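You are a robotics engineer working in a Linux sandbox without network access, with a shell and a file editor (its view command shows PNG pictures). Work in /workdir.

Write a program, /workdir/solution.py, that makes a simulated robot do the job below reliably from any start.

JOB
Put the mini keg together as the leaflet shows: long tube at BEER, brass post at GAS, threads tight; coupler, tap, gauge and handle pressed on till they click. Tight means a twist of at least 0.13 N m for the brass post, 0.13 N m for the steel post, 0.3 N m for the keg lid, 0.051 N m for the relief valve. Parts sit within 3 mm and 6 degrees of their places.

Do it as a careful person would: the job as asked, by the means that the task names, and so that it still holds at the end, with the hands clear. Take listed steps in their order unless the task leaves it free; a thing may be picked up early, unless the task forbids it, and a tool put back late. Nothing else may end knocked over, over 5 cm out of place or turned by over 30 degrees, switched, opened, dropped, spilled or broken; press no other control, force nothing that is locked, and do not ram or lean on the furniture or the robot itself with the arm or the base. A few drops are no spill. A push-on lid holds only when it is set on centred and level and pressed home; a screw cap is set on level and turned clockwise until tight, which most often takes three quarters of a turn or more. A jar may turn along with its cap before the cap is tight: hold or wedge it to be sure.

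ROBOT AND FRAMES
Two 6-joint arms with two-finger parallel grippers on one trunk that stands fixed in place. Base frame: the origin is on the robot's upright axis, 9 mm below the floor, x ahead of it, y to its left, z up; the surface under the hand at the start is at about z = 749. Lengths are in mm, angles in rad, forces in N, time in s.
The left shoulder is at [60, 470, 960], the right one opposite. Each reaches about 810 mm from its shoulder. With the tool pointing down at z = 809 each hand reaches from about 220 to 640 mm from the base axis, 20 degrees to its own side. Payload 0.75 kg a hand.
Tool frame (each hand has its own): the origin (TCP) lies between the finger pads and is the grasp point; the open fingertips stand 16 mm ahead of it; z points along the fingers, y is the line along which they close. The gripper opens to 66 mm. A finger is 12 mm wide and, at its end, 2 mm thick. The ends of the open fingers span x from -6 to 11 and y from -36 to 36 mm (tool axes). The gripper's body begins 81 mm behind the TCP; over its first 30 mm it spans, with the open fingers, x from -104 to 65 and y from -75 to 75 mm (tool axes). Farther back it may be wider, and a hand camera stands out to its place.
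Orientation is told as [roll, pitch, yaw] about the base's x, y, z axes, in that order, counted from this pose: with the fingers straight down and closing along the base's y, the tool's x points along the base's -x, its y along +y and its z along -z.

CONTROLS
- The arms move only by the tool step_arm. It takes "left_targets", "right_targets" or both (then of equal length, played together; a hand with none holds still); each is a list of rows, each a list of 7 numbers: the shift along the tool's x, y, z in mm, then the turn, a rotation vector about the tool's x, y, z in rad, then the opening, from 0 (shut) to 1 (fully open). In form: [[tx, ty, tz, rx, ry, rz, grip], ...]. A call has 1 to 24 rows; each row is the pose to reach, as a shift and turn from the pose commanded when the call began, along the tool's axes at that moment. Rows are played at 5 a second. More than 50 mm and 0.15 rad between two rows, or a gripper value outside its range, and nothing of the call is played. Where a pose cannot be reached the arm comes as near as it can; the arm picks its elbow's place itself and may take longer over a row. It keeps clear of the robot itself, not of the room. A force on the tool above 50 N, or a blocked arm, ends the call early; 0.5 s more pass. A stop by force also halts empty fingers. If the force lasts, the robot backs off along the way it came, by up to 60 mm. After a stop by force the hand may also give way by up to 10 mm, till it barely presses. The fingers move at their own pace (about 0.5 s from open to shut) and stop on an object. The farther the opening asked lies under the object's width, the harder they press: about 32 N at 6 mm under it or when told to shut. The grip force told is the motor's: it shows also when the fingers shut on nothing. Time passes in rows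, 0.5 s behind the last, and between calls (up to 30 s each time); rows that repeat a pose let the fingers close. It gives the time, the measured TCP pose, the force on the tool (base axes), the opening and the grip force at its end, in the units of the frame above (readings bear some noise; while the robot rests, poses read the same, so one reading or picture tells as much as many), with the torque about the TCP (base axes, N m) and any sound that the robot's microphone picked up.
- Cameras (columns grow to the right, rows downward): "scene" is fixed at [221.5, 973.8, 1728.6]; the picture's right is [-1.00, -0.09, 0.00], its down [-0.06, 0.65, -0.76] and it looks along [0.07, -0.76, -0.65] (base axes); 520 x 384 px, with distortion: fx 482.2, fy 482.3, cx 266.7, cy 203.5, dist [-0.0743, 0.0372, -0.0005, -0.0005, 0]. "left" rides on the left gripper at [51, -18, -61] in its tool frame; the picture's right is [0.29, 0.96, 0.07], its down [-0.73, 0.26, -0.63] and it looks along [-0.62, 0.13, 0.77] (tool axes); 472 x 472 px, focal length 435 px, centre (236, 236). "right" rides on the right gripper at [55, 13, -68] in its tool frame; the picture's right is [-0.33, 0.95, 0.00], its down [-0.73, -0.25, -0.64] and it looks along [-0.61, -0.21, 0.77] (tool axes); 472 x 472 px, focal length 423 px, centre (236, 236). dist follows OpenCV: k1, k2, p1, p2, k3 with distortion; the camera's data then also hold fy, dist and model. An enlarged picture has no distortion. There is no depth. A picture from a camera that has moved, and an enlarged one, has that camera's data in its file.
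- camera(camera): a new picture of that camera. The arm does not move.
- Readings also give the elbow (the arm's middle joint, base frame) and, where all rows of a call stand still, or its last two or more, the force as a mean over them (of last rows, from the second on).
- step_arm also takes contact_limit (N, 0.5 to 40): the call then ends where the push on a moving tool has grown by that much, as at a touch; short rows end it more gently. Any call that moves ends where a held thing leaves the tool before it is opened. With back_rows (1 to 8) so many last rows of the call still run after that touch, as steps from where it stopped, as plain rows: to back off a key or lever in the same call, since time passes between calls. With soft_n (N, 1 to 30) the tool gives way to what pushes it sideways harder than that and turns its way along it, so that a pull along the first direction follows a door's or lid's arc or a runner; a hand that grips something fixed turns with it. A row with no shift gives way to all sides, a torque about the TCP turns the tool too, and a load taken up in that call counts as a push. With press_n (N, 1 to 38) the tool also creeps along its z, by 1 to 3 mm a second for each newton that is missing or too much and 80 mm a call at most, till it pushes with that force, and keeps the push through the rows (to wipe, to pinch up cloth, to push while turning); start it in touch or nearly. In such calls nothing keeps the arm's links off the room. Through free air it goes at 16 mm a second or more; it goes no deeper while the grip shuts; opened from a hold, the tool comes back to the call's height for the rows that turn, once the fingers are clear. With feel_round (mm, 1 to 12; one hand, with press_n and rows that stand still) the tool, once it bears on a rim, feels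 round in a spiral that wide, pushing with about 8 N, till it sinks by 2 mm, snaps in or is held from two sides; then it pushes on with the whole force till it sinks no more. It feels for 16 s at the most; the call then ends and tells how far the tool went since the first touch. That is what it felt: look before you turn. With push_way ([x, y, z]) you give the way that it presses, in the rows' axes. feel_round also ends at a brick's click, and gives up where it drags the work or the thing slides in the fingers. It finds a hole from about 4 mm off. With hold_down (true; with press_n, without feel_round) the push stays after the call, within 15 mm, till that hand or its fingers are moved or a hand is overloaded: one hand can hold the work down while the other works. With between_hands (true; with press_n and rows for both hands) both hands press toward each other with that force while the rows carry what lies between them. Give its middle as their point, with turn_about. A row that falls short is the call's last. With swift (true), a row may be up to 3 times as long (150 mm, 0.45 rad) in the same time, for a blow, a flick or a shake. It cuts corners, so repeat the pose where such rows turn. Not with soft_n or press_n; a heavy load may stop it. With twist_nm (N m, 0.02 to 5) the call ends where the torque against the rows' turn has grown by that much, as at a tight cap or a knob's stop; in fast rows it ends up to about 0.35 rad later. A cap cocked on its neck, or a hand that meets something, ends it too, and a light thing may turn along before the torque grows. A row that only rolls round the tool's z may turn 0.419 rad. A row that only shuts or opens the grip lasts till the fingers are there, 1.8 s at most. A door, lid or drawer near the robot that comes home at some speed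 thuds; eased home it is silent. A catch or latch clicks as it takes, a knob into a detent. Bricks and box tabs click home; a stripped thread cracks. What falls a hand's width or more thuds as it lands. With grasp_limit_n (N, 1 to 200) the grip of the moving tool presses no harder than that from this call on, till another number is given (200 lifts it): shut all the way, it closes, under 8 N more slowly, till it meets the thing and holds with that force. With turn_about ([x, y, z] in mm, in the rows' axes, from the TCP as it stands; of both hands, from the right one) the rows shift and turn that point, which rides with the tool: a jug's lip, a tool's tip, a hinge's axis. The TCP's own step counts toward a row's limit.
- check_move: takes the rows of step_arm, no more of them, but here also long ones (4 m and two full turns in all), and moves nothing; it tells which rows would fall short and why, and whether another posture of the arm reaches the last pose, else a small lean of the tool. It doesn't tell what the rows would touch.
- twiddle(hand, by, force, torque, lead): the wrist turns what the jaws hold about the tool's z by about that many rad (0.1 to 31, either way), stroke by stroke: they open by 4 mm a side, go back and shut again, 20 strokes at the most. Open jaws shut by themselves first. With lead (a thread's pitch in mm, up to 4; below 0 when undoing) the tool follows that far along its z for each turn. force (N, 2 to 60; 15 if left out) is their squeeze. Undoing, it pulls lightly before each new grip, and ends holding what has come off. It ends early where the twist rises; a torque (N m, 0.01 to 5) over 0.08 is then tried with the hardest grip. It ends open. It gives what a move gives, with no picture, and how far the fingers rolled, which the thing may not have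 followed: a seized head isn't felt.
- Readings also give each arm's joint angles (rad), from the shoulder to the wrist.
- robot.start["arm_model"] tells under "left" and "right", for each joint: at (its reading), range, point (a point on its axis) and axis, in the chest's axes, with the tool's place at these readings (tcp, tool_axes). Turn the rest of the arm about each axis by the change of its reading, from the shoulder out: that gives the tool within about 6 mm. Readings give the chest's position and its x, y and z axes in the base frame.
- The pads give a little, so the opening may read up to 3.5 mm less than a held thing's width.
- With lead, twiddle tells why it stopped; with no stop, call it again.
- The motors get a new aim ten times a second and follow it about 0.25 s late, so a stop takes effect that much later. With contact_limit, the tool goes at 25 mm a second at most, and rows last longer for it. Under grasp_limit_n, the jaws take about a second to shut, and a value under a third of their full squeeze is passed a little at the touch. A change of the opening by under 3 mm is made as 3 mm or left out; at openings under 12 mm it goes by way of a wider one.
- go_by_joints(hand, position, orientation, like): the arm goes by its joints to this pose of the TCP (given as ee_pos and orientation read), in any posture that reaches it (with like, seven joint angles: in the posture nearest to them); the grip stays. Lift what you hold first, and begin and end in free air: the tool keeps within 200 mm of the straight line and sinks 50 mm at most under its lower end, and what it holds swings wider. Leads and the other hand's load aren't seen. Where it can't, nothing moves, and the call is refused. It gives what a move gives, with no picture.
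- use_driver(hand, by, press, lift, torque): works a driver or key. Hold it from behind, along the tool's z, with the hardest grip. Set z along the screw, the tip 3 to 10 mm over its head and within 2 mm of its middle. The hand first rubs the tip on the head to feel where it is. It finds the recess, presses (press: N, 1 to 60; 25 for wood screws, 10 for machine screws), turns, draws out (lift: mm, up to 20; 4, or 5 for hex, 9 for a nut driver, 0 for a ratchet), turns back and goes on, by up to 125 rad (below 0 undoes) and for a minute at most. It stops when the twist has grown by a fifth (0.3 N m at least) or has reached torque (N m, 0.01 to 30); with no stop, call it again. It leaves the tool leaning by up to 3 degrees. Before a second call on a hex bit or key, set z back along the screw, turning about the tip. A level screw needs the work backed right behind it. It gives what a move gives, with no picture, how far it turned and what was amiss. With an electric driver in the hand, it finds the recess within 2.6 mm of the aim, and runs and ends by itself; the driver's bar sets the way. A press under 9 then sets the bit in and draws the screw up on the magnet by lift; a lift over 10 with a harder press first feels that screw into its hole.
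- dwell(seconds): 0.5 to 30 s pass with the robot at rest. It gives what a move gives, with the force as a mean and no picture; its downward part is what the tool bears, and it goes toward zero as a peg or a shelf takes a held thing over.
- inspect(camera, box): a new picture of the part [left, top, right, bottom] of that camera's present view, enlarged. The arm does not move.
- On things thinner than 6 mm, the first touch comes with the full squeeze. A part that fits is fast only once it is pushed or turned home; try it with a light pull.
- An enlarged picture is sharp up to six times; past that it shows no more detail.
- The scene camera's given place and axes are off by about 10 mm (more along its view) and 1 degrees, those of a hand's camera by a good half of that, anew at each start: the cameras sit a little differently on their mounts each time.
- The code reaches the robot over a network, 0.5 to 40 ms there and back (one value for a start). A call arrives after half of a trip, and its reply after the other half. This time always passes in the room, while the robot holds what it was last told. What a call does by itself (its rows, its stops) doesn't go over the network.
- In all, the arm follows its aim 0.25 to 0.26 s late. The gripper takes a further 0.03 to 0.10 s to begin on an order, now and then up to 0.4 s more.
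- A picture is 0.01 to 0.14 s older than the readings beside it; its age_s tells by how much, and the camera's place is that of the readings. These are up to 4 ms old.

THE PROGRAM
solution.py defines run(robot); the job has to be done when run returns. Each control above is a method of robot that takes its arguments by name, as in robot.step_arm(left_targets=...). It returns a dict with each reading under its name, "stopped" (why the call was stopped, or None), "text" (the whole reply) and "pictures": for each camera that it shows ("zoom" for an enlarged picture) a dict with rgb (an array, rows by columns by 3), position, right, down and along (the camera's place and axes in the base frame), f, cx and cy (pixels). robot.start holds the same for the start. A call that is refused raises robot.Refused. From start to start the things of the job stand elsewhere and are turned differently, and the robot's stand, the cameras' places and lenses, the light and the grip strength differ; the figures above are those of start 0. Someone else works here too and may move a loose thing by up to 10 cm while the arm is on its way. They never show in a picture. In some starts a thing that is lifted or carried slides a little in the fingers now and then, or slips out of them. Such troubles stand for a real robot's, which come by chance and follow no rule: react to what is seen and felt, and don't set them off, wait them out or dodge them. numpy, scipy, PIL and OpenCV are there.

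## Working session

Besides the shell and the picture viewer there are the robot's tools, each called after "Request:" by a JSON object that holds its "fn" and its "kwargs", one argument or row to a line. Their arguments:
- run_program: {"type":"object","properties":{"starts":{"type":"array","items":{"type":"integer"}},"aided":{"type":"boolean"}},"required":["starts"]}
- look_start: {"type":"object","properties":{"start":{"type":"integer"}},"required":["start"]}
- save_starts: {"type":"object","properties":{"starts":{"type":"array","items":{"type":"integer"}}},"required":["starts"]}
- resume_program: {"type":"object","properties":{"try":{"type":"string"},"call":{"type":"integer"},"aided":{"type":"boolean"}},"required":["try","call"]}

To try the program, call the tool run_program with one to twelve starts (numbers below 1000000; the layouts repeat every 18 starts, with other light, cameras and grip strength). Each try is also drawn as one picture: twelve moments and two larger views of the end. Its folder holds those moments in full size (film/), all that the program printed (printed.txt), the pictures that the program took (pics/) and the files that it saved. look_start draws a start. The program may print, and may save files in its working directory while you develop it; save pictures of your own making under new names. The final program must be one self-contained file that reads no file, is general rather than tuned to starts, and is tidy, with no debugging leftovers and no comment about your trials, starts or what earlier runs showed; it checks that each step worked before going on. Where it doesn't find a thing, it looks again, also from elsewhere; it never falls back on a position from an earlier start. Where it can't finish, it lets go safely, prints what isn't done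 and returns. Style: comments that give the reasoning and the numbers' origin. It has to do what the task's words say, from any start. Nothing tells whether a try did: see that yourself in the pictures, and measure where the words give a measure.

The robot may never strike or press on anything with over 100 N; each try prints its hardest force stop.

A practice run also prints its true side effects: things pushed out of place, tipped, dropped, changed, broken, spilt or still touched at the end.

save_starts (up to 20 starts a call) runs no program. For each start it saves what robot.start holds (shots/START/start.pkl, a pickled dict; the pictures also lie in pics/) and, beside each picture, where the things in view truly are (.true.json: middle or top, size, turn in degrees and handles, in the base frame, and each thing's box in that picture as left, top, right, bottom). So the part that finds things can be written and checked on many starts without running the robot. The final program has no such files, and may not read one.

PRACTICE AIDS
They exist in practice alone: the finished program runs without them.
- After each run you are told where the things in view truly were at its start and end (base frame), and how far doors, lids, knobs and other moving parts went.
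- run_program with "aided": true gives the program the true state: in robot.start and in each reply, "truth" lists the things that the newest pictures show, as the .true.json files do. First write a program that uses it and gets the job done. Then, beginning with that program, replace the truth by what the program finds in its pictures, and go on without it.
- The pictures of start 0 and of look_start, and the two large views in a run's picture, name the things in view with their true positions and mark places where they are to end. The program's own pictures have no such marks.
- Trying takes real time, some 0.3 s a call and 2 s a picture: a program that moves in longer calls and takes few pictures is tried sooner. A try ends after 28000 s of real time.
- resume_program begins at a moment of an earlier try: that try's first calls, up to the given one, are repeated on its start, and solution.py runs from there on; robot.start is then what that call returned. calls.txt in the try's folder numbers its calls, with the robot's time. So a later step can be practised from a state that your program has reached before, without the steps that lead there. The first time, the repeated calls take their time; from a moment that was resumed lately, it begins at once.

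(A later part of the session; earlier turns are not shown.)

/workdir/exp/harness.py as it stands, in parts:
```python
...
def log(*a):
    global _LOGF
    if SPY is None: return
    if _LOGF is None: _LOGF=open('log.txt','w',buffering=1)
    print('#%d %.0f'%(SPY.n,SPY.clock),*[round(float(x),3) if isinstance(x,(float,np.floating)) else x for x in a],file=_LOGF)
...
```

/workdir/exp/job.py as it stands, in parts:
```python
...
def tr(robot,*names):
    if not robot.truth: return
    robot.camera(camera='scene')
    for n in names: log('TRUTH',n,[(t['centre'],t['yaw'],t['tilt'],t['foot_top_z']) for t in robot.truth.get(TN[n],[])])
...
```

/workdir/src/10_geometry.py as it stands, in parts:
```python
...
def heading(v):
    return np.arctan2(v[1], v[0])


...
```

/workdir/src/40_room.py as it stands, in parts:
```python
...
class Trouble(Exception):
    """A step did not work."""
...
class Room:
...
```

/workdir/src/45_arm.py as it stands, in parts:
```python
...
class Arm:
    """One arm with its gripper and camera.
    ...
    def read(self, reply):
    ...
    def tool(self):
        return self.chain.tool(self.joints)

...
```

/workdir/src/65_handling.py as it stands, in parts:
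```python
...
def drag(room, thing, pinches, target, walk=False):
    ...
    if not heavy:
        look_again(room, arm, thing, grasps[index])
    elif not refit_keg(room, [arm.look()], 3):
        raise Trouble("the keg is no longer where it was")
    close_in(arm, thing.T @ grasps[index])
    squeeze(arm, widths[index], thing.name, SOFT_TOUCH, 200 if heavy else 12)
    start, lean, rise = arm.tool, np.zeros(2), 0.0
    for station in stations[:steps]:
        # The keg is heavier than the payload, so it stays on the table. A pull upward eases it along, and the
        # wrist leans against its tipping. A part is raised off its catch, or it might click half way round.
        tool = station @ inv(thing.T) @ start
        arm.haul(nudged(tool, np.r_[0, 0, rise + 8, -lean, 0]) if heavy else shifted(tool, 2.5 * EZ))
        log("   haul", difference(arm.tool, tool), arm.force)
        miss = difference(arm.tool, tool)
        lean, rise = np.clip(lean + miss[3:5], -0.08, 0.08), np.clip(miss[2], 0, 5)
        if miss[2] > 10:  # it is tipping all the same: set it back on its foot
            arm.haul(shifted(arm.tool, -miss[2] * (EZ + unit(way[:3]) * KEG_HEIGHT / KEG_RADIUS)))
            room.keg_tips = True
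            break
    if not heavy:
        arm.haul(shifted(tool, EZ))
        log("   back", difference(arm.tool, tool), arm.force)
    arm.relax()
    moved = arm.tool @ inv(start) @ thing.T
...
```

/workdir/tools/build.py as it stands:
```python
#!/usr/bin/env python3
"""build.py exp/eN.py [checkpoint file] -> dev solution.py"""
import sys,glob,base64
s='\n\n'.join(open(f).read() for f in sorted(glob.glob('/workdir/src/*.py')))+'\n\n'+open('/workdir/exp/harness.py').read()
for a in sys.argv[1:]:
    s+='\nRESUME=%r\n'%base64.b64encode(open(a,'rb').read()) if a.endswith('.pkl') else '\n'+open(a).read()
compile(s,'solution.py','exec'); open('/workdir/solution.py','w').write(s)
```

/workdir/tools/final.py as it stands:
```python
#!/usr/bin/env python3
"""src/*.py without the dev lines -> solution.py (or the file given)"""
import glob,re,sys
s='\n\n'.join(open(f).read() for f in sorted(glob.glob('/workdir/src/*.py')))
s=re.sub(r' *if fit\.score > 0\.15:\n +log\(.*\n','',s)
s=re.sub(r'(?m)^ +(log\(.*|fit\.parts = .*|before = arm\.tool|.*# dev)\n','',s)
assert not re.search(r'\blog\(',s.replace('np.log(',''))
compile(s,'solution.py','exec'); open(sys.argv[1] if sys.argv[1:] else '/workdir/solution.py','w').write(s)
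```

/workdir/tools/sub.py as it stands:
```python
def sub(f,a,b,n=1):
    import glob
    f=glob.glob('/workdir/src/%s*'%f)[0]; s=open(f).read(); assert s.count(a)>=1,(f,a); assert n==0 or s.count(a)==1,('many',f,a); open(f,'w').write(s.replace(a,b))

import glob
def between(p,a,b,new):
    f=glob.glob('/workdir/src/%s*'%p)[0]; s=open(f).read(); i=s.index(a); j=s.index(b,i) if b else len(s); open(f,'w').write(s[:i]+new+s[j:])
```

```bash
cd /workdir; tools/L 069 136 253 400
```

```text
#255 stand [320. 10. 888.15] 0.0 1.97 inf []
#256 CHECKPOINT drag 256
#256 drag keg left [-230.24 -29.16 0. 0. 0. 0.] 16 16 tilt 0.52
#259 keg 0.82 467.34 [-0.16 0.12 0.]
#261 aim [0.47 0.72 0.97]
#263 aim [0.02 -0.74 0.19]
#264 in [-0.47 -0.51 -0.06]
#267 squeeze keg 48.0 49.47 [0.89 0.51 0.07]
#268 haul [8.02 5.14 3.98 0.01 -0.01 -0.00] [16.2 -9.3 -3.8]
#269 haul [13.90 11.01 8.95 0.00 -0.02 -0.00] [17.1 -7.3 -4.]
#270 haul [15.53 11.82 16.05 -0.00 -0.00 -0.00] [16.6 -5.1 -1.8]
#277 keg 0.85 371.95 [0.01 0.01 0.]
#277 stand [320. 10. 888.15] 0.0 1.95 inf []
#277 drag keg left [-228.71 -29.15 0. 0. 0. 0.] 29 29 tilt 0.69
#281 keg 0.45 278.97 [0.12 0.43 0.00]
#281 keg 0.11 297.89 [0.06 0.85 -0.16]
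#281 keg 0.12 259.44 [0.07 0.89 0.11]
#281 keg 0.09 305.88 [0.06 0.86 -0.35]
#281 keg 0.05 308.17 [0.06 0.86 -0.56]
#281 keg 0.06 308.62 [0.06 0.86 -0.75]
#281 keg 0.05 301.64 [0.06 0.86 -0.98]
#281 keg 0.01 294.80 [0.07 0.86 -1.23]
#283 aim [0.54 0.56 0.84]
#284 in [0.09 0.59 0.21]
#287 squeeze keg 49.7 49.47 [-0.50 -0.02 0.40]
#288 haul [-0.07 1.26 0.09 0.01 0.00 0.00] [-7.8 4.5 -0.3]
#289 haul [5.33 3.67 1.41 -0.00 -0.01 -0.00] [15.1 -8.8 0.2]
#290 haul [0.35 2.78 0.96 0.00 0.00 0.00] [-9.5 5.6 -5.3]
#291 haul [1.44 2.91 0.10 0.00 -0.00 -0.01] [8.3 -2.5 -4.1]
#292 haul [0.59 2.95 2.02 -0.00 0.00 0.00] [-9.7 6.6 -4.6]
#293 haul [0.19 2.84 1.22 0.00 -0.00 -0.00] [8.6 -6. -5.8]
#294 haul [-1.41 1.90 2.93 0. 0.00 0.00] [-5.4 3.8 -4.7]
#295 haul [0.32 2.74 2.21 0. -0. -0.01] [8.4 -4.9 -4.7]
#296 haul [-4.55 0.13 4.09 -0.00 -0.00 -0.00] [-9.8 4.8 -5.6]
#297 haul [-1.24 1.60 3.56 0.00 0. -0.01] [8. -4.9 -5.9]
#298 haul [-2.43 2.21 5.61 0.00 -0.00 -0.00] [-8.6 7.3 -5.9]
#299 haul [-1.16 1.90 5.48 -0.00 0.00 -0.01] [7.1 -3.2 -6.4]
#300 haul [-2.13 3.08 6.59 0.00 -0.00 -0.00] [-7.5 5.9 -6.5]
#301 haul [-1.65 1.75 6.53 0.00 -0.00 -0.01] [6.2 -3.3 -5.9]
#302 haul [-1.09 3.01 9.91 -0.00 -0.00 0.00] [-5.7 4.4 -6.1]
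#303 haul [3.05 3.99 10.39 -0.00 0.00 -0.00] [7.6 -3.8 -5.5]
#310 keg 0.83 369.93 [0.01 -0.02 -0.]
#310 stand [320. 10. 888.15] 0.0 1.15 inf []
#310 drag keg left [-104.33 -22.34 0. 0. 0. 0.] 14 14 tilt 0.17
#315 keg 0.80 405.81 [-0.22 0.14 0.]
#317 aim [0.47 0.11 1.50]
#318 in [-0.00 0.12 1.01]
#319 in [0.09 0.03 0.91]
#320 in [0.09 0.03 0.91]
#323 squeeze keg 48.0 49.47 [-0.09 -0.00 -0.]
#324 haul [0.21 4.03 0.50 0.01 0.00 0.00] [-5.7 7.4 -13.7]
#325 haul [-1.15 0.89 -0.4 0.00 0.00 -0.02] [4.8 -6.2 -3.]
#326 haul [-1.86 3.67 1.27 0.00 -0.00 0.00] [-4. 5.8 -15.1]
#327 haul [-2.26 0.74 -0.68 -0.00 0.00 -0.01] [5.6 -8.5 -8.4]
#328 haul [-1.34 3.75 2.93 0.00 -0.00 0.00] [-3.7 4.9 -15.3]
#329 haul [0.29 2.19 -0.32 0.00 0.00 -0.02] [8.1 -8.4 -6.7]
#330 haul [0.14 4.72 1.80 0. -0. 0.00] [-4.5 5.3 -15.6]
#331 haul [-1.94 1.64 0.51 -0.00 0.00 -0.01] [5.4 -6.3 -5.5]
#332 haul [-1.71 3.80 2.68 -0. -0.00 0.00] [-3.7 5. -16.1]
#333 haul [-1.36 2.00 0.68 0.00 0.00 -0.01] [2.7 -7. -8.3]
#334 haul [-0.52 4.55 1.85 0.00 -0.00 0.00] [-2.8 5. -16.4]
#335 haul [-2.28 1.51 1.26 -0.00 -0.00 -0.01] [1.3 -4.8 -7.2]
#336 haul [-2.00 3.34 5.50 -0.00 0.00 0.] [-3.1 5.7 -16.]
#337 haul [1.16 3.93 2.4 0.01 0.00 -0.00] [6.6 -7.8 -7.]
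#343 keg 0.86 383.32 [-0.00 -0.07 0.00]
#343 stand [320. 10. 888.15] 0.0 0.48 0.45 []
#344 TRUTH keg [([322.0, 15.0, 819.0], -100.0, 0, [732.0, 906.0])]
#345 CHECKPOINT keg 345
```

```bash
cd /workdir; grep -n dwell runs/069_start136/calls.txt | tail -5; cat > /tmp/o.py <<'E'
TRIES=1
STOP='keg'
Room.keg_tips=True
_drag=drag; _n=[0]
def drag(room,*a):
    _n[0]+=1
    if _n[0]>5: raise Trouble('enough')
    return _drag(room,*a)
_haul=Arm.haul
def _h(s,T):
    _haul(s,T); tr(SPY,'keg'); log('      w',s.width,'hand yaw',np.degrees(heading(s.tool[:3,1])))
Arm.haul=_h
E
python3 tools/build.py exp/job.py /tmp/o.py runs/069_start136/ck_drag.pkl
```

```text
87:87 151.1 s dwell
193:193 410.7 s dwell
256:256 519.2 s dwell
345:345 630.3 s dwell
```

Request:
{"fn": "resume_program", "kwargs": {
  "try": "069_start136",
  "call": 256,
  "aided": true
}}

```text
start 136: the program ran to its end; ended at 576 s after 81 calls; force stops 0; side effects: none; picture: runs/070_start136/film.png
truly, at the start (base frame, mm): mini keg middle [551.0, 38.0, 819.0], turned -84.0 degrees; short gas tube middle [654.0, 258.0, 756.0], turned 96.0 degrees; poppet middle [475.0, 321.0, 771.0], turned -2.0 degrees; long dip tube middle [434.0, 428.0, 814.0], turned 130.0 degrees; poppet middle [495.0, 268.0, 771.0], turned 150.0 degrees; lid seal middle [561.0, -157.0, 753.0], turned -79.0 degrees; brass post middle [294.0, 98.0, 744.0], turned 99.0 degrees; gas coupler middle [343.0, -303.0, 745.0], turned 148.0 degrees; steel post middle [409.0, 164.0, 744.0], turned 109.0 degrees; beer tap middle [492.0, -304.0, 743.0], turned -75.0 degrees; keg lid middle [331.0, 321.0, 745.0], turned 20.0 degrees; relief valve middle [355.0, 242.0, 742.0], turned 115.0 degrees; pressure gauge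 middle [355.0, -193.0, 741.0], turned 164.0 degrees; tap handle middle [398.0, -85.0, 743.0], turned -59.0 degrees; tube rack middle [465.0, 345.0, 748.0], turned -69.0 degrees; drying board middle [576.0, -229.0, 742.0], turned -79.0 degrees
truly, at the end (base frame, mm): mini keg middle [323.0, 9.0, 819.0], turned -114.0 degrees; short gas tube middle [654.0, 258.0, 756.0], turned 96.0 degrees; poppet middle [475.0, 321.0, 771.0], turned -2.0 degrees; long dip tube middle [434.0, 428.0, 814.0], turned 130.0 degrees; poppet middle [495.0, 268.0, 771.0], turned 150.0 degrees; lid seal middle [561.0, -157.0, 753.0], turned -79.0 degrees; brass post middle [304.0, 499.0, 749.0], turned 29.0 degrees; gas coupler middle [343.0, -303.0, 745.0], turned 148.0 degrees; steel post middle [409.0, 164.0, 744.0], turned 109.0 degrees; beer tap middle [492.0, -304.0, 743.0], turned -75.0 degrees; relief valve middle [355.0, 242.0, 742.0], turned 115.0 degrees; pressure gauge middle [355.0, -193.0, 741.0], turned 164.0 degrees; tap handle middle [424.0, -425.0, 743.0], turned 80.0 degrees; tube rack middle [465.0, 345.0, 748.0], turned -69.0 degrees
calls 337 clock 575.7 cpu 2 wall 61
```

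```bash
cd /workdir; tools/L 070 136 256 400 | sed -E 's/TRUTH keg//; s/hand yaw//; s/^#[0-9]+ //' | paste -sd' ' | sed -E 's/(haul [^]]*\] [^]]*\])/\1\n/g' | cut -c1-260
```

```text
stand [320. 10. 888.15] 0.0 1.97 inf [] drag keg left [-230.24 -29.16 0. 0. 0. 0.] 30 30 tilt 0.52 keg 0.67 329.18 [-0.13 0.32 0.00] aim [0.65 0.89 0.68] aim [0.24 -0.41 1.25] aim [-0.61 0.20 -0.36] in [-0.52 -0.44 -0.91] squeeze keg 48.0 49.47 [0.81 0.61 -1.2
  [([539.0, 43.0, 819.0], -86.0, 0, [732.0, 906.0])] w 49.4  29.94 haul [3.29 5.95 -0.86 0.00 -0.00 -0.00] [10.1 -5.7 -0.9]
  [([523.0, 33.0, 819.0], -98.0, 0, [732.0, 906.0])] w 49.0  12.32 haul [-5.70 -2.12 -0.15 -0.00 -0.00 -0.01] [-9.7 4.9 -0.2]
  [([523.0, 35.0, 819.0], -95.0, 0, [732.0, 906.0])] w 49.5  29.78 haul [1.52 2.15 -0.47 -0.00 -0.00 -0.00] [10.9 -8.5 -0.6]
  [([516.0, 38.0, 819.0], -110.0, 0, [732.0, 906.0])] w 49.5  13.73 haul [2.56 6.78 -0.28 0.01 0.00 0.01] [-8.8 9.6 -0.2]
  [([511.0, 38.0, 819.0], -106.0, 0, [732.0, 906.0])] w 48.0  29.95 haul [4.51 6.77 -0.14 -0.00 -0.00 -0.00] [11.4 -4.8 0.2]
  [([499.0, 34.0, 819.0], -121.0, 0, [732.0, 906.0])] w 48.0  13.63 haul [0.37 3.83 0.04 0. 0.00 0.01] [-9.4 6.9 -0.9]
  [([490.0, 31.0, 819.0], -109.0, 0, [732.0, 906.0])] w 48.4  29.38 haul [-0.86 1.77 -0.51 0.00 -0.00 -0.01] [5.6 -7.7 0.9]
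  [([484.0, 32.0, 819.0], -121.0, 0, [732.0, 906.0])] w 48.0  13.29 haul [0.93 5.46 -0.58 -0.00 0.00 0.00] [-8.7 8.3 -0.4]
  [([474.0, 29.0, 819.0], -110.0, 0, [732.0, 906.0])] w 48.8  29.32 haul [-1.01 2.37 -1.46 0.00 -0.00 -0.01] [6.4 -6.9 -0.7]
  [([467.0, 29.0, 819.0], -122.0, 0, [732.0, 906.0])] w 48.0  13.22 haul [-0.47 4.61 -0.82 0.00 0.00 0.00] [-8.3 7.3 0.1]
  [([459.0, 26.0, 819.0], -109.0, 0, [732.0, 906.0])] w 48.4  29.11 haul [-1.33 1.61 -1.52 -0.00 0.00 -0.01] [6. -4.1 0.5]
  [([452.0, 27.0, 819.0], -121.0, 0, [732.0, 906.0])] w 48.0  13.34 haul [-0.79 4.52 -1.16 0.00 0.00 0.00] [-5.6 4.2 -1.6]
  [([443.0, 24.0, 819.0], -110.0, 0, [732.0, 906.0])] w 48.6  29.26 haul [-1.80 1.91 -1.77 -0.00 -0.00 -0.01] [4. -6.1 0.4]
  [([435.0, 24.0, 819.0], -122.0, 0, [732.0, 907.0])] w 48.0  12.79 haul [-2.43 4.62 -1.28 0.00 0.00 -0.00] [-8. 8. -1.8]
  [([429.0, 21.0, 819.0], -109.0, 0, [732.0, 906.0])] w 48.4  29.12 haul [-1.52 1.93 -2.20 -0. -0.00 -0.01] [8. -6.5 -0.4]
  [([422.0, 23.0, 819.0], -122.0, 0, [732.0, 906.0])] w 48.0  13.06 haul [-0.42 6.16 -1.91 0.00 0.00 0.00] [-5.8 7.2 -2.9]
  [([414.0, 20.0, 819.0], -109.0, 0, [732.0, 906.0])] w 48.4  29.72 haul [-0.75 3.24 -2.34 0. -0.00 -0.00] [4.6 -5.8 0.3]
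  [([403.0, 19.0, 826.0], -122.0, 0, [737.0, 914.0])] w 48.0  12.65 haul [-4.23 4.90 4.69 -0.00 -0.00 -0.00] [-5.3 4.4 -15.1]
  [([401.0, 19.0, 819.0], -106.0, 0, [732.0, 906.0])] w 48.0  30.0 haul [-0.27 4.78 -1.39 0.01 0.00 -0.00] [6.1 -6.5 -8.9]
  [([388.0, 17.0, 823.0], -122.0, 0, [735.0, 911.0])] w 48.0  12.51 haul [-3.62 4.96 2.25 -0.01 -0.00 -0.00] [-2.5 2.7 -14.9]
  [([385.0, 17.0, 819.0], -106.0, 0, [732.0, 906.0])] w 48.0  29.84 haul [-0.15 4.74 -0.55 0.00 0.00 -0.00] [7.2 -7. -8.6]
  [([373.0, 16.0, 823.0], -122.0, 0, [735.0, 910.0])] w 48.0  12.37 haul [-3.67 5.04 3.28 -0.00 -0.00 -0.01] [-3.6 3.7 -16.3]
  [([372.0, 16.0, 819.0], -106.0, 0, [732.0, 906.0])] w 48.0  29.67 haul [1.63 5.56 0.24 0.00 0.00 -0.00] [6.3 -7.6 -8.5]
  [([357.0, 15.0, 821.0], -122.0, 0, [733.0, 909.0])] w 48.0  12.38 haul [-3.72 5.31 2.12 -0.00 -0.00 -0.01] [-2. 4.1 -15.6]
  [([355.0, 14.0, 819.0], -106.0, 0, [732.0, 906.0])] w 48.0  29.66 haul [0.78 4.83 1.17 0.00 0.00 -0.00] [4.6 -6.3 -11.1]
  [([342.0, 12.0, 821.0], -122.0, 0, [732.0, 909.0])] w 48.0  12.41 haul [-3.37 5.70 2.78 -0.00 -0.00 -0.01] [-1.3 2.6 -16.1]
  [([339.0, 12.0, 819.0], -107.0, 0, [732.0, 906.0])] w 48.0  29.7 haul [-0.08 4.67 1.96 0.00 -0. -0.00] [4.8 -7.8 -9.2]
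  [([327.0, 11.0, 821.0], -122.0, 0, [733.0, 909.0])] w 48.0  12.56 haul [-3.46 5.30 4.32 0. -0.00 -0.00] [-1.6 1.5 -15.]
  [([324.0, 9.0, 819.0], -114.0, 0, [732.0, 906.0])] w 48.0  20.79 haul [0.51 3.93 2.83 0.00 0.00 -0.01] [4.5 -5.7 -7.6]
 keg 0.89 342.29 [0.02 0.03 -0.00] stand [320. 10. 888.15] 0.0 0.54 0.61 []  [([323.0, 9.0, 819.0], -114.0, 0, [732.0, 906.0])] CHECKPOINT keg 337
```

```bash
cd /workdir; python3 - <<'E'
exec(open('tools/sub.py').read())
sub('65','''        # The keg is heavier than the payload, so it stays on the table. A pull upward eases it along, and the
        # wrist leans against its tipping. A part is raised off its catch, or it might click half way round.
''','''        # The keg is heavier than the payload, so it stays on the table. The wrist leans against its tipping, and
        # a pull upward eases it along; but not while it is walked, when the pads would creep up off the neck.
        # A part is raised off its catch, or it might click half way round.
''')
sub('65','''np.r_[0, 0, rise + 8, -lean, 0]''','''np.r_[0, 0, 0 if walk else rise + 8, -lean, 0]''')
E
python3 tools/build.py exp/job.py /tmp/o.py runs/069_start136/ck_drag.pkl
```

```text
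(no output)
```

Request:
{"fn": "resume_program", "kwargs": {
  "try": "069_start136",
  "call": 256,
  "aided": true
}}

```text
start 136: the program ran to its end; ended at 549 s after 31 calls; force stops 0; side effects: none; picture: runs/071_start136/film.png
truly, at the start (base frame, mm): mini keg middle [551.0, 38.0, 819.0], turned -84.0 degrees; short gas tube middle [654.0, 258.0, 756.0], turned 96.0 degrees; poppet middle [475.0, 321.0, 771.0], turned -2.0 degrees; long dip tube middle [434.0, 428.0, 814.0], turned 130.0 degrees; poppet middle [495.0, 268.0, 771.0], turned 150.0 degrees; lid seal middle [561.0, -157.0, 753.0], turned -79.0 degrees; brass post middle [294.0, 98.0, 744.0], turned 99.0 degrees; gas coupler middle [343.0, -303.0, 745.0], turned 148.0 degrees; steel post middle [409.0, 164.0, 744.0], turned 109.0 degrees; beer tap middle [492.0, -304.0, 743.0], turned -75.0 degrees; keg lid middle [331.0, 321.0, 745.0], turned 20.0 degrees; relief valve middle [355.0, 242.0, 742.0], turned 115.0 degrees; pressure gauge middle [355.0, -193.0, 741.0], turned 164.0 degrees; tap handle middle [398.0, -85.0, 743.0], turned -59.0 degrees; tube rack middle [465.0, 345.0, 748.0], turned -69.0 degrees; drying board middle [576.0, -229.0, 742.0], turned -79.0 degrees
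truly, at the end (base frame, mm): mini keg middle [501.0, 20.0, 819.0], turned -92.0 degrees; short gas tube middle [654.0, 258.0, 756.0], turned 96.0 degrees; poppet middle [475.0, 321.0, 771.0], turned -2.0 degrees; long dip tube middle [434.0, 428.0, 814.0], turned 130.0 degrees; poppet middle [495.0, 268.0, 771.0], turned 150.0 degrees; lid seal middle [561.0, -157.0, 753.0], turned -79.0 degrees; brass post middle [304.0, 499.0, 749.0], turned 29.0 degrees; gas coupler middle [343.0, -303.0, 745.0], turned 148.0 degrees; beer tap middle [492.0, -304.0, 743.0], turned -75.0 degrees; keg lid middle [331.0, 321.0, 745.0], turned 20.0 degrees; pressure gauge middle [355.0, -193.0, 741.0], turned 164.0 degrees; tap handle middle [424.0, -425.0, 743.0], turned 80.0 degrees; tube rack middle [465.0, 345.0, 748.0], turned -69.0 degrees
GAVE UP the left arm was stopped: stopped (left hand): the held thing left the tool; the commanded pose is now the measured one None
calls 287 clock 548.8 cpu 1 wall 26
```

```bash
cd /workdir; tools/L 071 136 256 500 | sed -E 's/TRUTH keg//; s/hand yaw//; s/^#[0-9]+ //' | paste -sd' ' | sed -E 's/(haul [^]]*\] [^]]*\])/\1\n/g' | cut -c1-260
```

```text
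stand [320. 10. 888.15] 0.0 1.97 inf [] drag keg left [-230.24 -29.16 0. 0. 0. 0.] 30 30 tilt 0.52 keg 0.67 329.18 [-0.13 0.32 0.00] aim [0.36 0.89 0.87] aim [0.22 -0.72 -0.22] in [0.03 -0.38 -0.00] squeeze keg 48.0 49.47 [0.35 0.30 -1.10]  [([544.0, 36.0, 819
  [([541.0, 40.0, 819.0], -86.0, 0, [732.0, 906.0])] w 49.7  29.82 haul [4.47 4.40 -1.57 0.01 -0.01 -0.00] [12. -6. -1.6]
  [([534.0, 31.0, 821.0], -93.0, 1, [731.0, 910.0])] w 48.0  12.78 haul [3.43 1.47 0.44 -0.01 -0.00 -0.00] [-2.2 2.2 -0.8]
  [([526.0, 36.0, 819.0], -81.0, 0, [732.0, 906.0])] w 48.8  29.75 haul [3.95 5.26 -2.98 0.01 0.01 -0.00] [8.5 -3.6 0.1]
  [([512.0, 24.0, 820.0], -92.0, 0, [732.0, 908.0])] w 48.0  12.94 haul [-2.44 -2.91 -2.07 -0.01 -0.00 0.00] [-3.5 1. -0.3]
  [([508.0, 28.0, 819.0], -84.0, 0, [732.0, 906.0])] w 48.8  29.52 haul [-0.17 1.79 -3.78 0.00 0.00 -0.01] [6.9 -4.7 0.5]
  [([495.0, 17.0, 820.0], -94.0, 0, [732.0, 908.0])] w 48.0  12.52 haul [-4.25 -3.89 -2.82 -0.00 0.00 -0.00] [-6. 0.9 0.]
  [([498.0, 20.0, 819.0], -90.0, 0, [732.0, 906.0])] w 45.4  30.33 haul [0.84 2.31 -3.57 0.00 -0.00 0.00] [6.2 -6.3 0.5]
 >> go_by_joints stopped (left hand): the held thing left the tool; the commanded pose is now the measured one {'stopped (left hand)': 'the held t TROUBLE the left arm was stopped: stopped (left hand): the held thing left the tool; the commanded pose is now th
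```

```bash
cd /workdir; python3 - <<'E'
exec(open('tools/sub.py').read())
sub('65','''        # The keg is heavier than the payload, so it stays on the table. The wrist leans against its tipping, and
        # a pull upward eases it along; but not while it is walked, when the pads would creep up off the neck.
        # A part is raised off its catch, or it might click half way round.
''','''        # The keg is heavier than the payload, so it stays on the table. A pull upward eases it along, and the
        # wrist leans against its tipping. A part is raised off its catch, or it might click half way round.
''')
sub('65','''np.r_[0, 0, 0 if walk else rise + 8, -lean, 0]''','''np.r_[0, 0, rise + 8, -lean, 0]''')
sub('65','''        lean, rise = np.clip(lean + miss[3:5], -0.08, 0.08), np.clip(miss[2], 0, 5)
''','''        lean = np.clip(lean + miss[3:5], -0.08, 0.08)
        rise = 0.0 if walk else np.clip(miss[2], 0, 5)  # walked, a rise is the pads creeping up the neck
        if heavy and arm.width < widths[index] - 3.5:  # more than the pads give: the round neck is working out of them
            break
''')
E
python3 tools/build.py exp/job.py /tmp/o.py runs/069_start136/ck_drag.pkl; grep -h "squeeze keg" runs/06[16]_*/log.txt runs/068*/log.txt | awk '{print $5-$6}' | sort -n | uniq -c | head -30; grep -n "^def squeeze" -A 25 src/65*
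```

```text
      1 -1.672
      1 -1.619
      1 -1.601
      1 -1.556
      1 -1.554
      1 -1.552
      1 -1.523
      1 -1.512
     45 -1.472
      1 -1.449
      3 -1.422
      1 -1.404
      1 -1.379
      1 -1.337
      1 -1.287
      1 -0.144
      2 -0.115
      1 -0.037
      1 -0.006
      1 0.017
      1 0.039
      1 0.047
      1 0.104
      1 0.127
      1 0.225
     39 0.228
29:def squeeze(arm, width, name, *forces):
30-    """Shut the fingers on something of that width, with one force after the other."""
31-    before = arm.tool
32-    for force in forces:
33-        arm.grip(0, grasp_limit_n=force)
34-    log("squeeze", name, arm.width, width, difference(arm.tool, before)[:3])
35-    if not max(width - 5, 0.8) < arm.width < width + 3.5:
36-        raise Trouble(f"the fingers missed the {name}")
37-
38-
39-def let_go(arm, back=BACK_OFF):
40-    """Open the fingers and draw them back."""
41-    width, part = arm.width, arm.held
42-    arm.relax()
43-    plays = [12] if arm.opening < width - 2 else []
44-    if part:
45-        part.in_hand = arm.held = None
46-        # A quick release flicks a light part, so the fingers ease off first. But the seal must be free before it can tip.
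47-        plays = [20] if part.name == "seal" else [-2, 2.5, 12]
48-    for play in plays:
49-        if width + play > arm.opening:
50-            arm.grip(min(width + play, WIDEST))
51-    arm.engaged = False
52-    arm.line(arm.tool @ at(0, 0, -back), 8, 1)
53-
54-
```

Request:
{"fn": "resume_program", "kwargs": {
  "try": "069_start136",
  "call": 256,
  "aided": true
}}

```text
start 136: the program ran to its end; ended at 572 s after 77 calls; force stops 0; side effects: none; picture: runs/072_start136/film.png
truly, at the start (base frame, mm): mini keg middle [551.0, 38.0, 819.0], turned -84.0 degrees; short gas tube middle [654.0, 258.0, 756.0], turned 96.0 degrees; poppet middle [475.0, 321.0, 771.0], turned -2.0 degrees; long dip tube middle [434.0, 428.0, 814.0], turned 130.0 degrees; poppet middle [495.0, 268.0, 771.0], turned 150.0 degrees; lid seal middle [561.0, -157.0, 753.0], turned -79.0 degrees; brass post middle [294.0, 98.0, 744.0], turned 99.0 degrees; gas coupler middle [343.0, -303.0, 745.0], turned 148.0 degrees; steel post middle [409.0, 164.0, 744.0], turned 109.0 degrees; beer tap middle [492.0, -304.0, 743.0], turned -75.0 degrees; keg lid middle [331.0, 321.0, 745.0], turned 20.0 degrees; relief valve middle [355.0, 242.0, 742.0], turned 115.0 degrees; pressure gauge middle [355.0, -193.0, 741.0], turned 164.0 degrees; tap handle middle [398.0, -85.0, 743.0], turned -59.0 degrees; tube rack middle [465.0, 345.0, 748.0], turned -69.0 degrees; drying board middle [576.0, -229.0, 742.0], turned -79.0 degrees
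truly, at the end (base frame, mm): mini keg middle [323.0, 11.0, 819.0], turned -84.0 degrees; short gas tube middle [654.0, 258.0, 756.0], turned 96.0 degrees; poppet middle [475.0, 321.0, 771.0], turned -2.0 degrees; long dip tube middle [434.0, 428.0, 814.0], turned 130.0 degrees; poppet middle [495.0, 268.0, 771.0], turned 150.0 degrees; lid seal middle [561.0, -157.0, 753.0], turned -79.0 degrees; brass post middle [304.0, 499.0, 749.0], turned 29.0 degrees; gas coupler middle [343.0, -303.0, 745.0], turned 148.0 degrees; steel post middle [409.0, 164.0, 744.0], turned 109.0 degrees; beer tap middle [492.0, -304.0, 743.0], turned -75.0 degrees; relief valve middle [355.0, 242.0, 742.0], turned 115.0 degrees; pressure gauge middle [355.0, -193.0, 741.0], turned 164.0 degrees; tap handle middle [424.0, -425.0, 743.0], turned 80.0 degrees; tube rack middle [465.0, 345.0, 748.0], turned -69.0 degrees
calls 333 clock 572.5 cpu 2 wall 61
```

```bash
cd /workdir; tools/L 072 136 256 500 | sed -E 's/TRUTH keg//; s/hand yaw//; s/^#[0-9]+ //' | paste -sd' ' | sed -E 's/(haul [^]]*\] [^]]*\])/\1\n/g' | cut -c1-260
```

```text
stand [320. 10. 888.15] 0.0 1.97 inf [] drag keg left [-230.24 -29.16 0. 0. 0. 0.] 30 30 tilt 0.52 keg 0.67 335.40 [-0.05 0.39 -0.] aim [0.25 0.95 0.98] in [0.26 0.59 0.03] squeeze keg 48.0 49.47 [-0.2 0.19 -1.19]  [([545.0, 40.0, 819.0], -91.0, 0, [732.0, 906
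  [([537.0, 38.0, 819.0], -78.0, 0, [732.0, 906.0])] w 48.4  29.44 haul [0.90 2.29 -0.84 0.00 -0.00 -0.01] [7.5 -6.6 -0.6]
  [([530.0, 40.0, 819.0], -92.0, 0, [732.0, 907.0])] w 48.0  13.23 haul [1.07 5.61 -0.52 0.00 0.00 0.00] [-10.6 9.3 0.1]
  [([523.0, 36.0, 819.0], -78.0, 0, [732.0, 906.0])] w 48.4  29.62 haul [1.57 2.97 -1.36 -0.00 -0.00 -0.01] [10.7 -5.8 0.4]
  [([516.0, 37.0, 819.0], -91.0, 0, [732.0, 906.0])] w 48.1  13.76 haul [1.84 5.94 -1.07 0.00 0.00 0.01] [-8.7 8.4 0.7]
  [([507.0, 35.0, 819.0], -79.0, 0, [732.0, 906.0])] w 48.8  29.43 haul [0.94 3.10 -1.75 -0.00 -0.00 -0.01] [9.6 -7.6 -0.2]
  [([499.0, 36.0, 819.0], -92.0, 0, [732.0, 906.0])] w 48.0  13.37 haul [1.28 6.13 -1.56 0.00 0.00 0.00] [-8.4 6.5 -2.3]
  [([491.0, 33.0, 819.0], -79.0, 0, [732.0, 906.0])] w 48.4  29.52 haul [0.87 3.39 -1.89 -0.00 -0.00 -0.01] [8. -3.6 0.2]
  [([485.0, 33.0, 819.0], -91.0, 0, [732.0, 906.0])] w 48.0  13.40 haul [1.93 6.02 -1.67 0.00 0.00 0.00] [-6.7 7.5 -1.2]
  [([476.0, 31.0, 819.0], -79.0, 0, [732.0, 906.0])] w 48.4  29.59 haul [0.69 3.71 -2.37 -0.00 -0.00 -0.01] [7.7 -6.8 0.4]
  [([469.0, 32.0, 819.0], -92.0, 0, [732.0, 906.0])] w 48.0  13.49 haul [1.25 6.89 -1.71 0. -0.00 0.00] [-7.8 7.8 -0.9]
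  [([461.0, 29.0, 819.0], -78.0, 0, [732.0, 906.0])] w 48.4  29.37 haul [1.44 4.06 -2.35 0. 0.00 -0.01] [9.1 -7.8 -1.4]
  [([453.0, 30.0, 819.0], -92.0, 0, [732.0, 906.0])] w 48.0  13.11 haul [0.61 6.39 -1.71 0.00 0.00 0.00] [-5.2 7.5 -1.9]
  [([445.0, 26.0, 819.0], -78.0, 0, [732.0, 906.0])] w 48.2  29.62 haul [0.35 3.20 -2.44 -0.00 -0.00 -0.01] [8. -8.2 -1.8]
  [([437.0, 28.0, 819.0], -92.0, 0, [732.0, 906.0])] w 48.0  13.27 haul [0.55 6.25 -1.51 0.00 -0.00 0.00] [-7.3 8.3 -3.1]
  [([431.0, 25.0, 819.0], -78.0, 0, [732.0, 906.0])] w 48.4  29.55 haul [1.26 4.23 -2.19 -0.00 0.00 -0.01] [5.6 -6.8 -1.6]
  [([421.0, 25.0, 819.0], -92.0, 0, [732.0, 906.0])] w 48.0  12.90 haul [-0.14 6.14 -1.59 0.00 0.00 -0.00] [-5.5 7.1 -1.6]
  [([414.0, 23.0, 819.0], -78.0, 0, [732.0, 906.0])] w 48.2  29.42 haul [0.29 3.64 -2.13 -0.00 -0.00 -0.01] [6.5 -7.5 -1.6]
  [([407.0, 24.0, 819.0], -92.0, 0, [732.0, 907.0])] w 48.0  12.93 haul [0.88 7.20 -0.96 0.00 0.00 -0.00] [-5.9 7.9 -2.6]
  [([400.0, 21.0, 819.0], -78.0, 0, [732.0, 906.0])] w 48.2  29.56 haul [0.81 4.40 -1.40 -0.00 -0.00 -0.01] [8.6 -6. -2.4]
  [([392.0, 22.0, 819.0], -92.0, 0, [732.0, 907.0])] w 48.0  12.97 haul [0.91 7.25 -0.6 -0.00 0.00 -0.00] [-4.7 7.7 -1.9]
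  [([385.0, 19.0, 819.0], -78.0, 0, [732.0, 906.0])] w 48.2  29.83 haul [0.73 4.01 -1.11 -0.00 -0.00 -0.00] [5.8 -3.8 -0.6]
  [([372.0, 19.0, 824.0], -92.0, 1, [735.0, 913.0])] w 48.0  12.83 haul [-3.71 4.98 4.63 -0.00 -0. -0.00] [-3.2 2.8 -14.4]
  [([371.0, 17.0, 819.0], -76.0, 0, [732.0, 906.0])] w 48.0  29.73 haul [2.02 5.08 -0.67 0.00 -0.00 -0.00] [4.3 -5.7 -6.8]
  [([356.0, 16.0, 823.0], -92.0, 1, [735.0, 912.0])] w 48.0  12.55 haul [-3.63 4.89 3.87 -0.00 0.00 -0.00] [-2.8 3.6 -15.9]
  [([355.0, 16.0, 819.0], -76.0, 0, [732.0, 906.0])] w 48.0  29.95 haul [1.06 5.12 -0.19 0.00 -0.00 -0.00] [5.3 -5. -6.9]
  [([341.0, 15.0, 822.0], -92.0, 1, [733.0, 910.0])] w 48.0  12.68 haul [-3.48 5.76 3.08 -0.00 0.00 -0.00] [-3. 2.8 -14.1]
  [([339.0, 14.0, 819.0], -76.0, 0, [732.0, 906.0])] w 48.0  29.71 haul [1.27 4.81 1.02 0.00 -0. -0.01] [5.6 -3.5 -6.3]
  [([325.0, 14.0, 820.0], -92.0, 0, [732.0, 908.0])] w 48.0  12.64 haul [-3.65 6.11 2.19 0.00 0.00 -0.00] [-2.7 3. -15.1]
  [([323.0, 11.0, 819.0], -84.0, 0, [732.0, 906.0])] w 48.0  21.02 haul [0.99 3.99 1.37 -0.00 -0.00 -0.01] [5.1 -4.8 -6.3]
 keg 0.88 380.32 [0.01 -0.02 0.] stand [320. 10. 888.15] 0.0 0.43 0.45 []  [([323.0, 11.0, 819.0], -84.0, 0, [732.0, 906.0])] CHECKPOINT keg 333
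```

```bash
cd /workdir; python3 - <<'E'
exec(open('tools/sub.py').read())
sub('65','''        if heavy and arm.width < widths[index] - 3.5:''','''        if walk and arm.width < widths[index] - 3.5:''')
E
python3 tools/final.py; cp solution.py old/final_v4.py; diff old/final_v3.py old/final_v4.py; python3 -m pyflakes solution.py 2>&1 | head; awk 'length>135' solution.py | wc -l; grep -nE "log\(|open\(|truth|__import__" solution.py | head
```

```text
808a809
>         self.keg_tips = False  # whether the keg has been felt to tip when it was to slide
2163,2164c2164,2169
< def drag(room, thing, pinches, target):
<     """Slide and turn an upright thing toward the target, as far as one grasp allows."""
---
> def drag(room, thing, pinches, target, walk=False):
>     """Slide and turn an upright thing toward the target, as far as one grasp allows.
> 
>     To walk it is to twist it to and fro on the way. Its foot then slips anyway, some three times as far round
>     as onward, so that friction leaves only about a fifth of the pull that would tip it.
>     """
2166,2167c2171,2172
<     count = int(max(norm(way[:3]) / 15, abs(way[5]) / 0.2)) + 1
<     stations = [nudged(thing.T, way * share) for share in np.arange(1, count + 1) / count]
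---
>     count = int(max(norm(way[:3]) / (8 if walk else 15), abs(way[5]) / 0.2)) + 1
>     stations = [nudged(thing.T, way * n / count) @ pose(rz(0.15 * (-1) ** n * (walk and n < count))) for n in range(1, count + 1)]
2200c2205,2208
<         lean, rise = np.clip(lean + miss[3:5], -0.08, 0.08), np.clip(miss[2], 0, 5)
---
>         lean = np.clip(lean + miss[3:5], -0.08, 0.08)
>         rise = 0.0 if walk else np.clip(miss[2], 0, 5)  # walked, a rise is the pads creeping up the neck
>         if walk and arm.width < widths[index] - 3.5:  # more than the pads give: the round neck is working out of them
>             break
2202a2211
>             room.keg_tips = True
2629c2638,2639
<         height, width = (14, 55.6) if any(part.name == "lid" for part in room.fitted) else (11, 45.4)
---
>         lidded = any(part.name == "lid" for part in room.fitted)  # it is then held by the lid, which walking would undo
>         height, width = (14, 55.6) if lidded else (11, 45.4)
2632c2642
<         room.move_keg(drag(room, keg, pinches, target))
---
>         room.move_keg(drag(room, keg, pinches, target, room.keg_tips and not lidded))
python3.13: No module named pyflakes
0
431:        self.logs = np.log(cv2.GaussianBlur(self.rgb.astype(np.float32), (0, 0), 1.2) + 8)
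```

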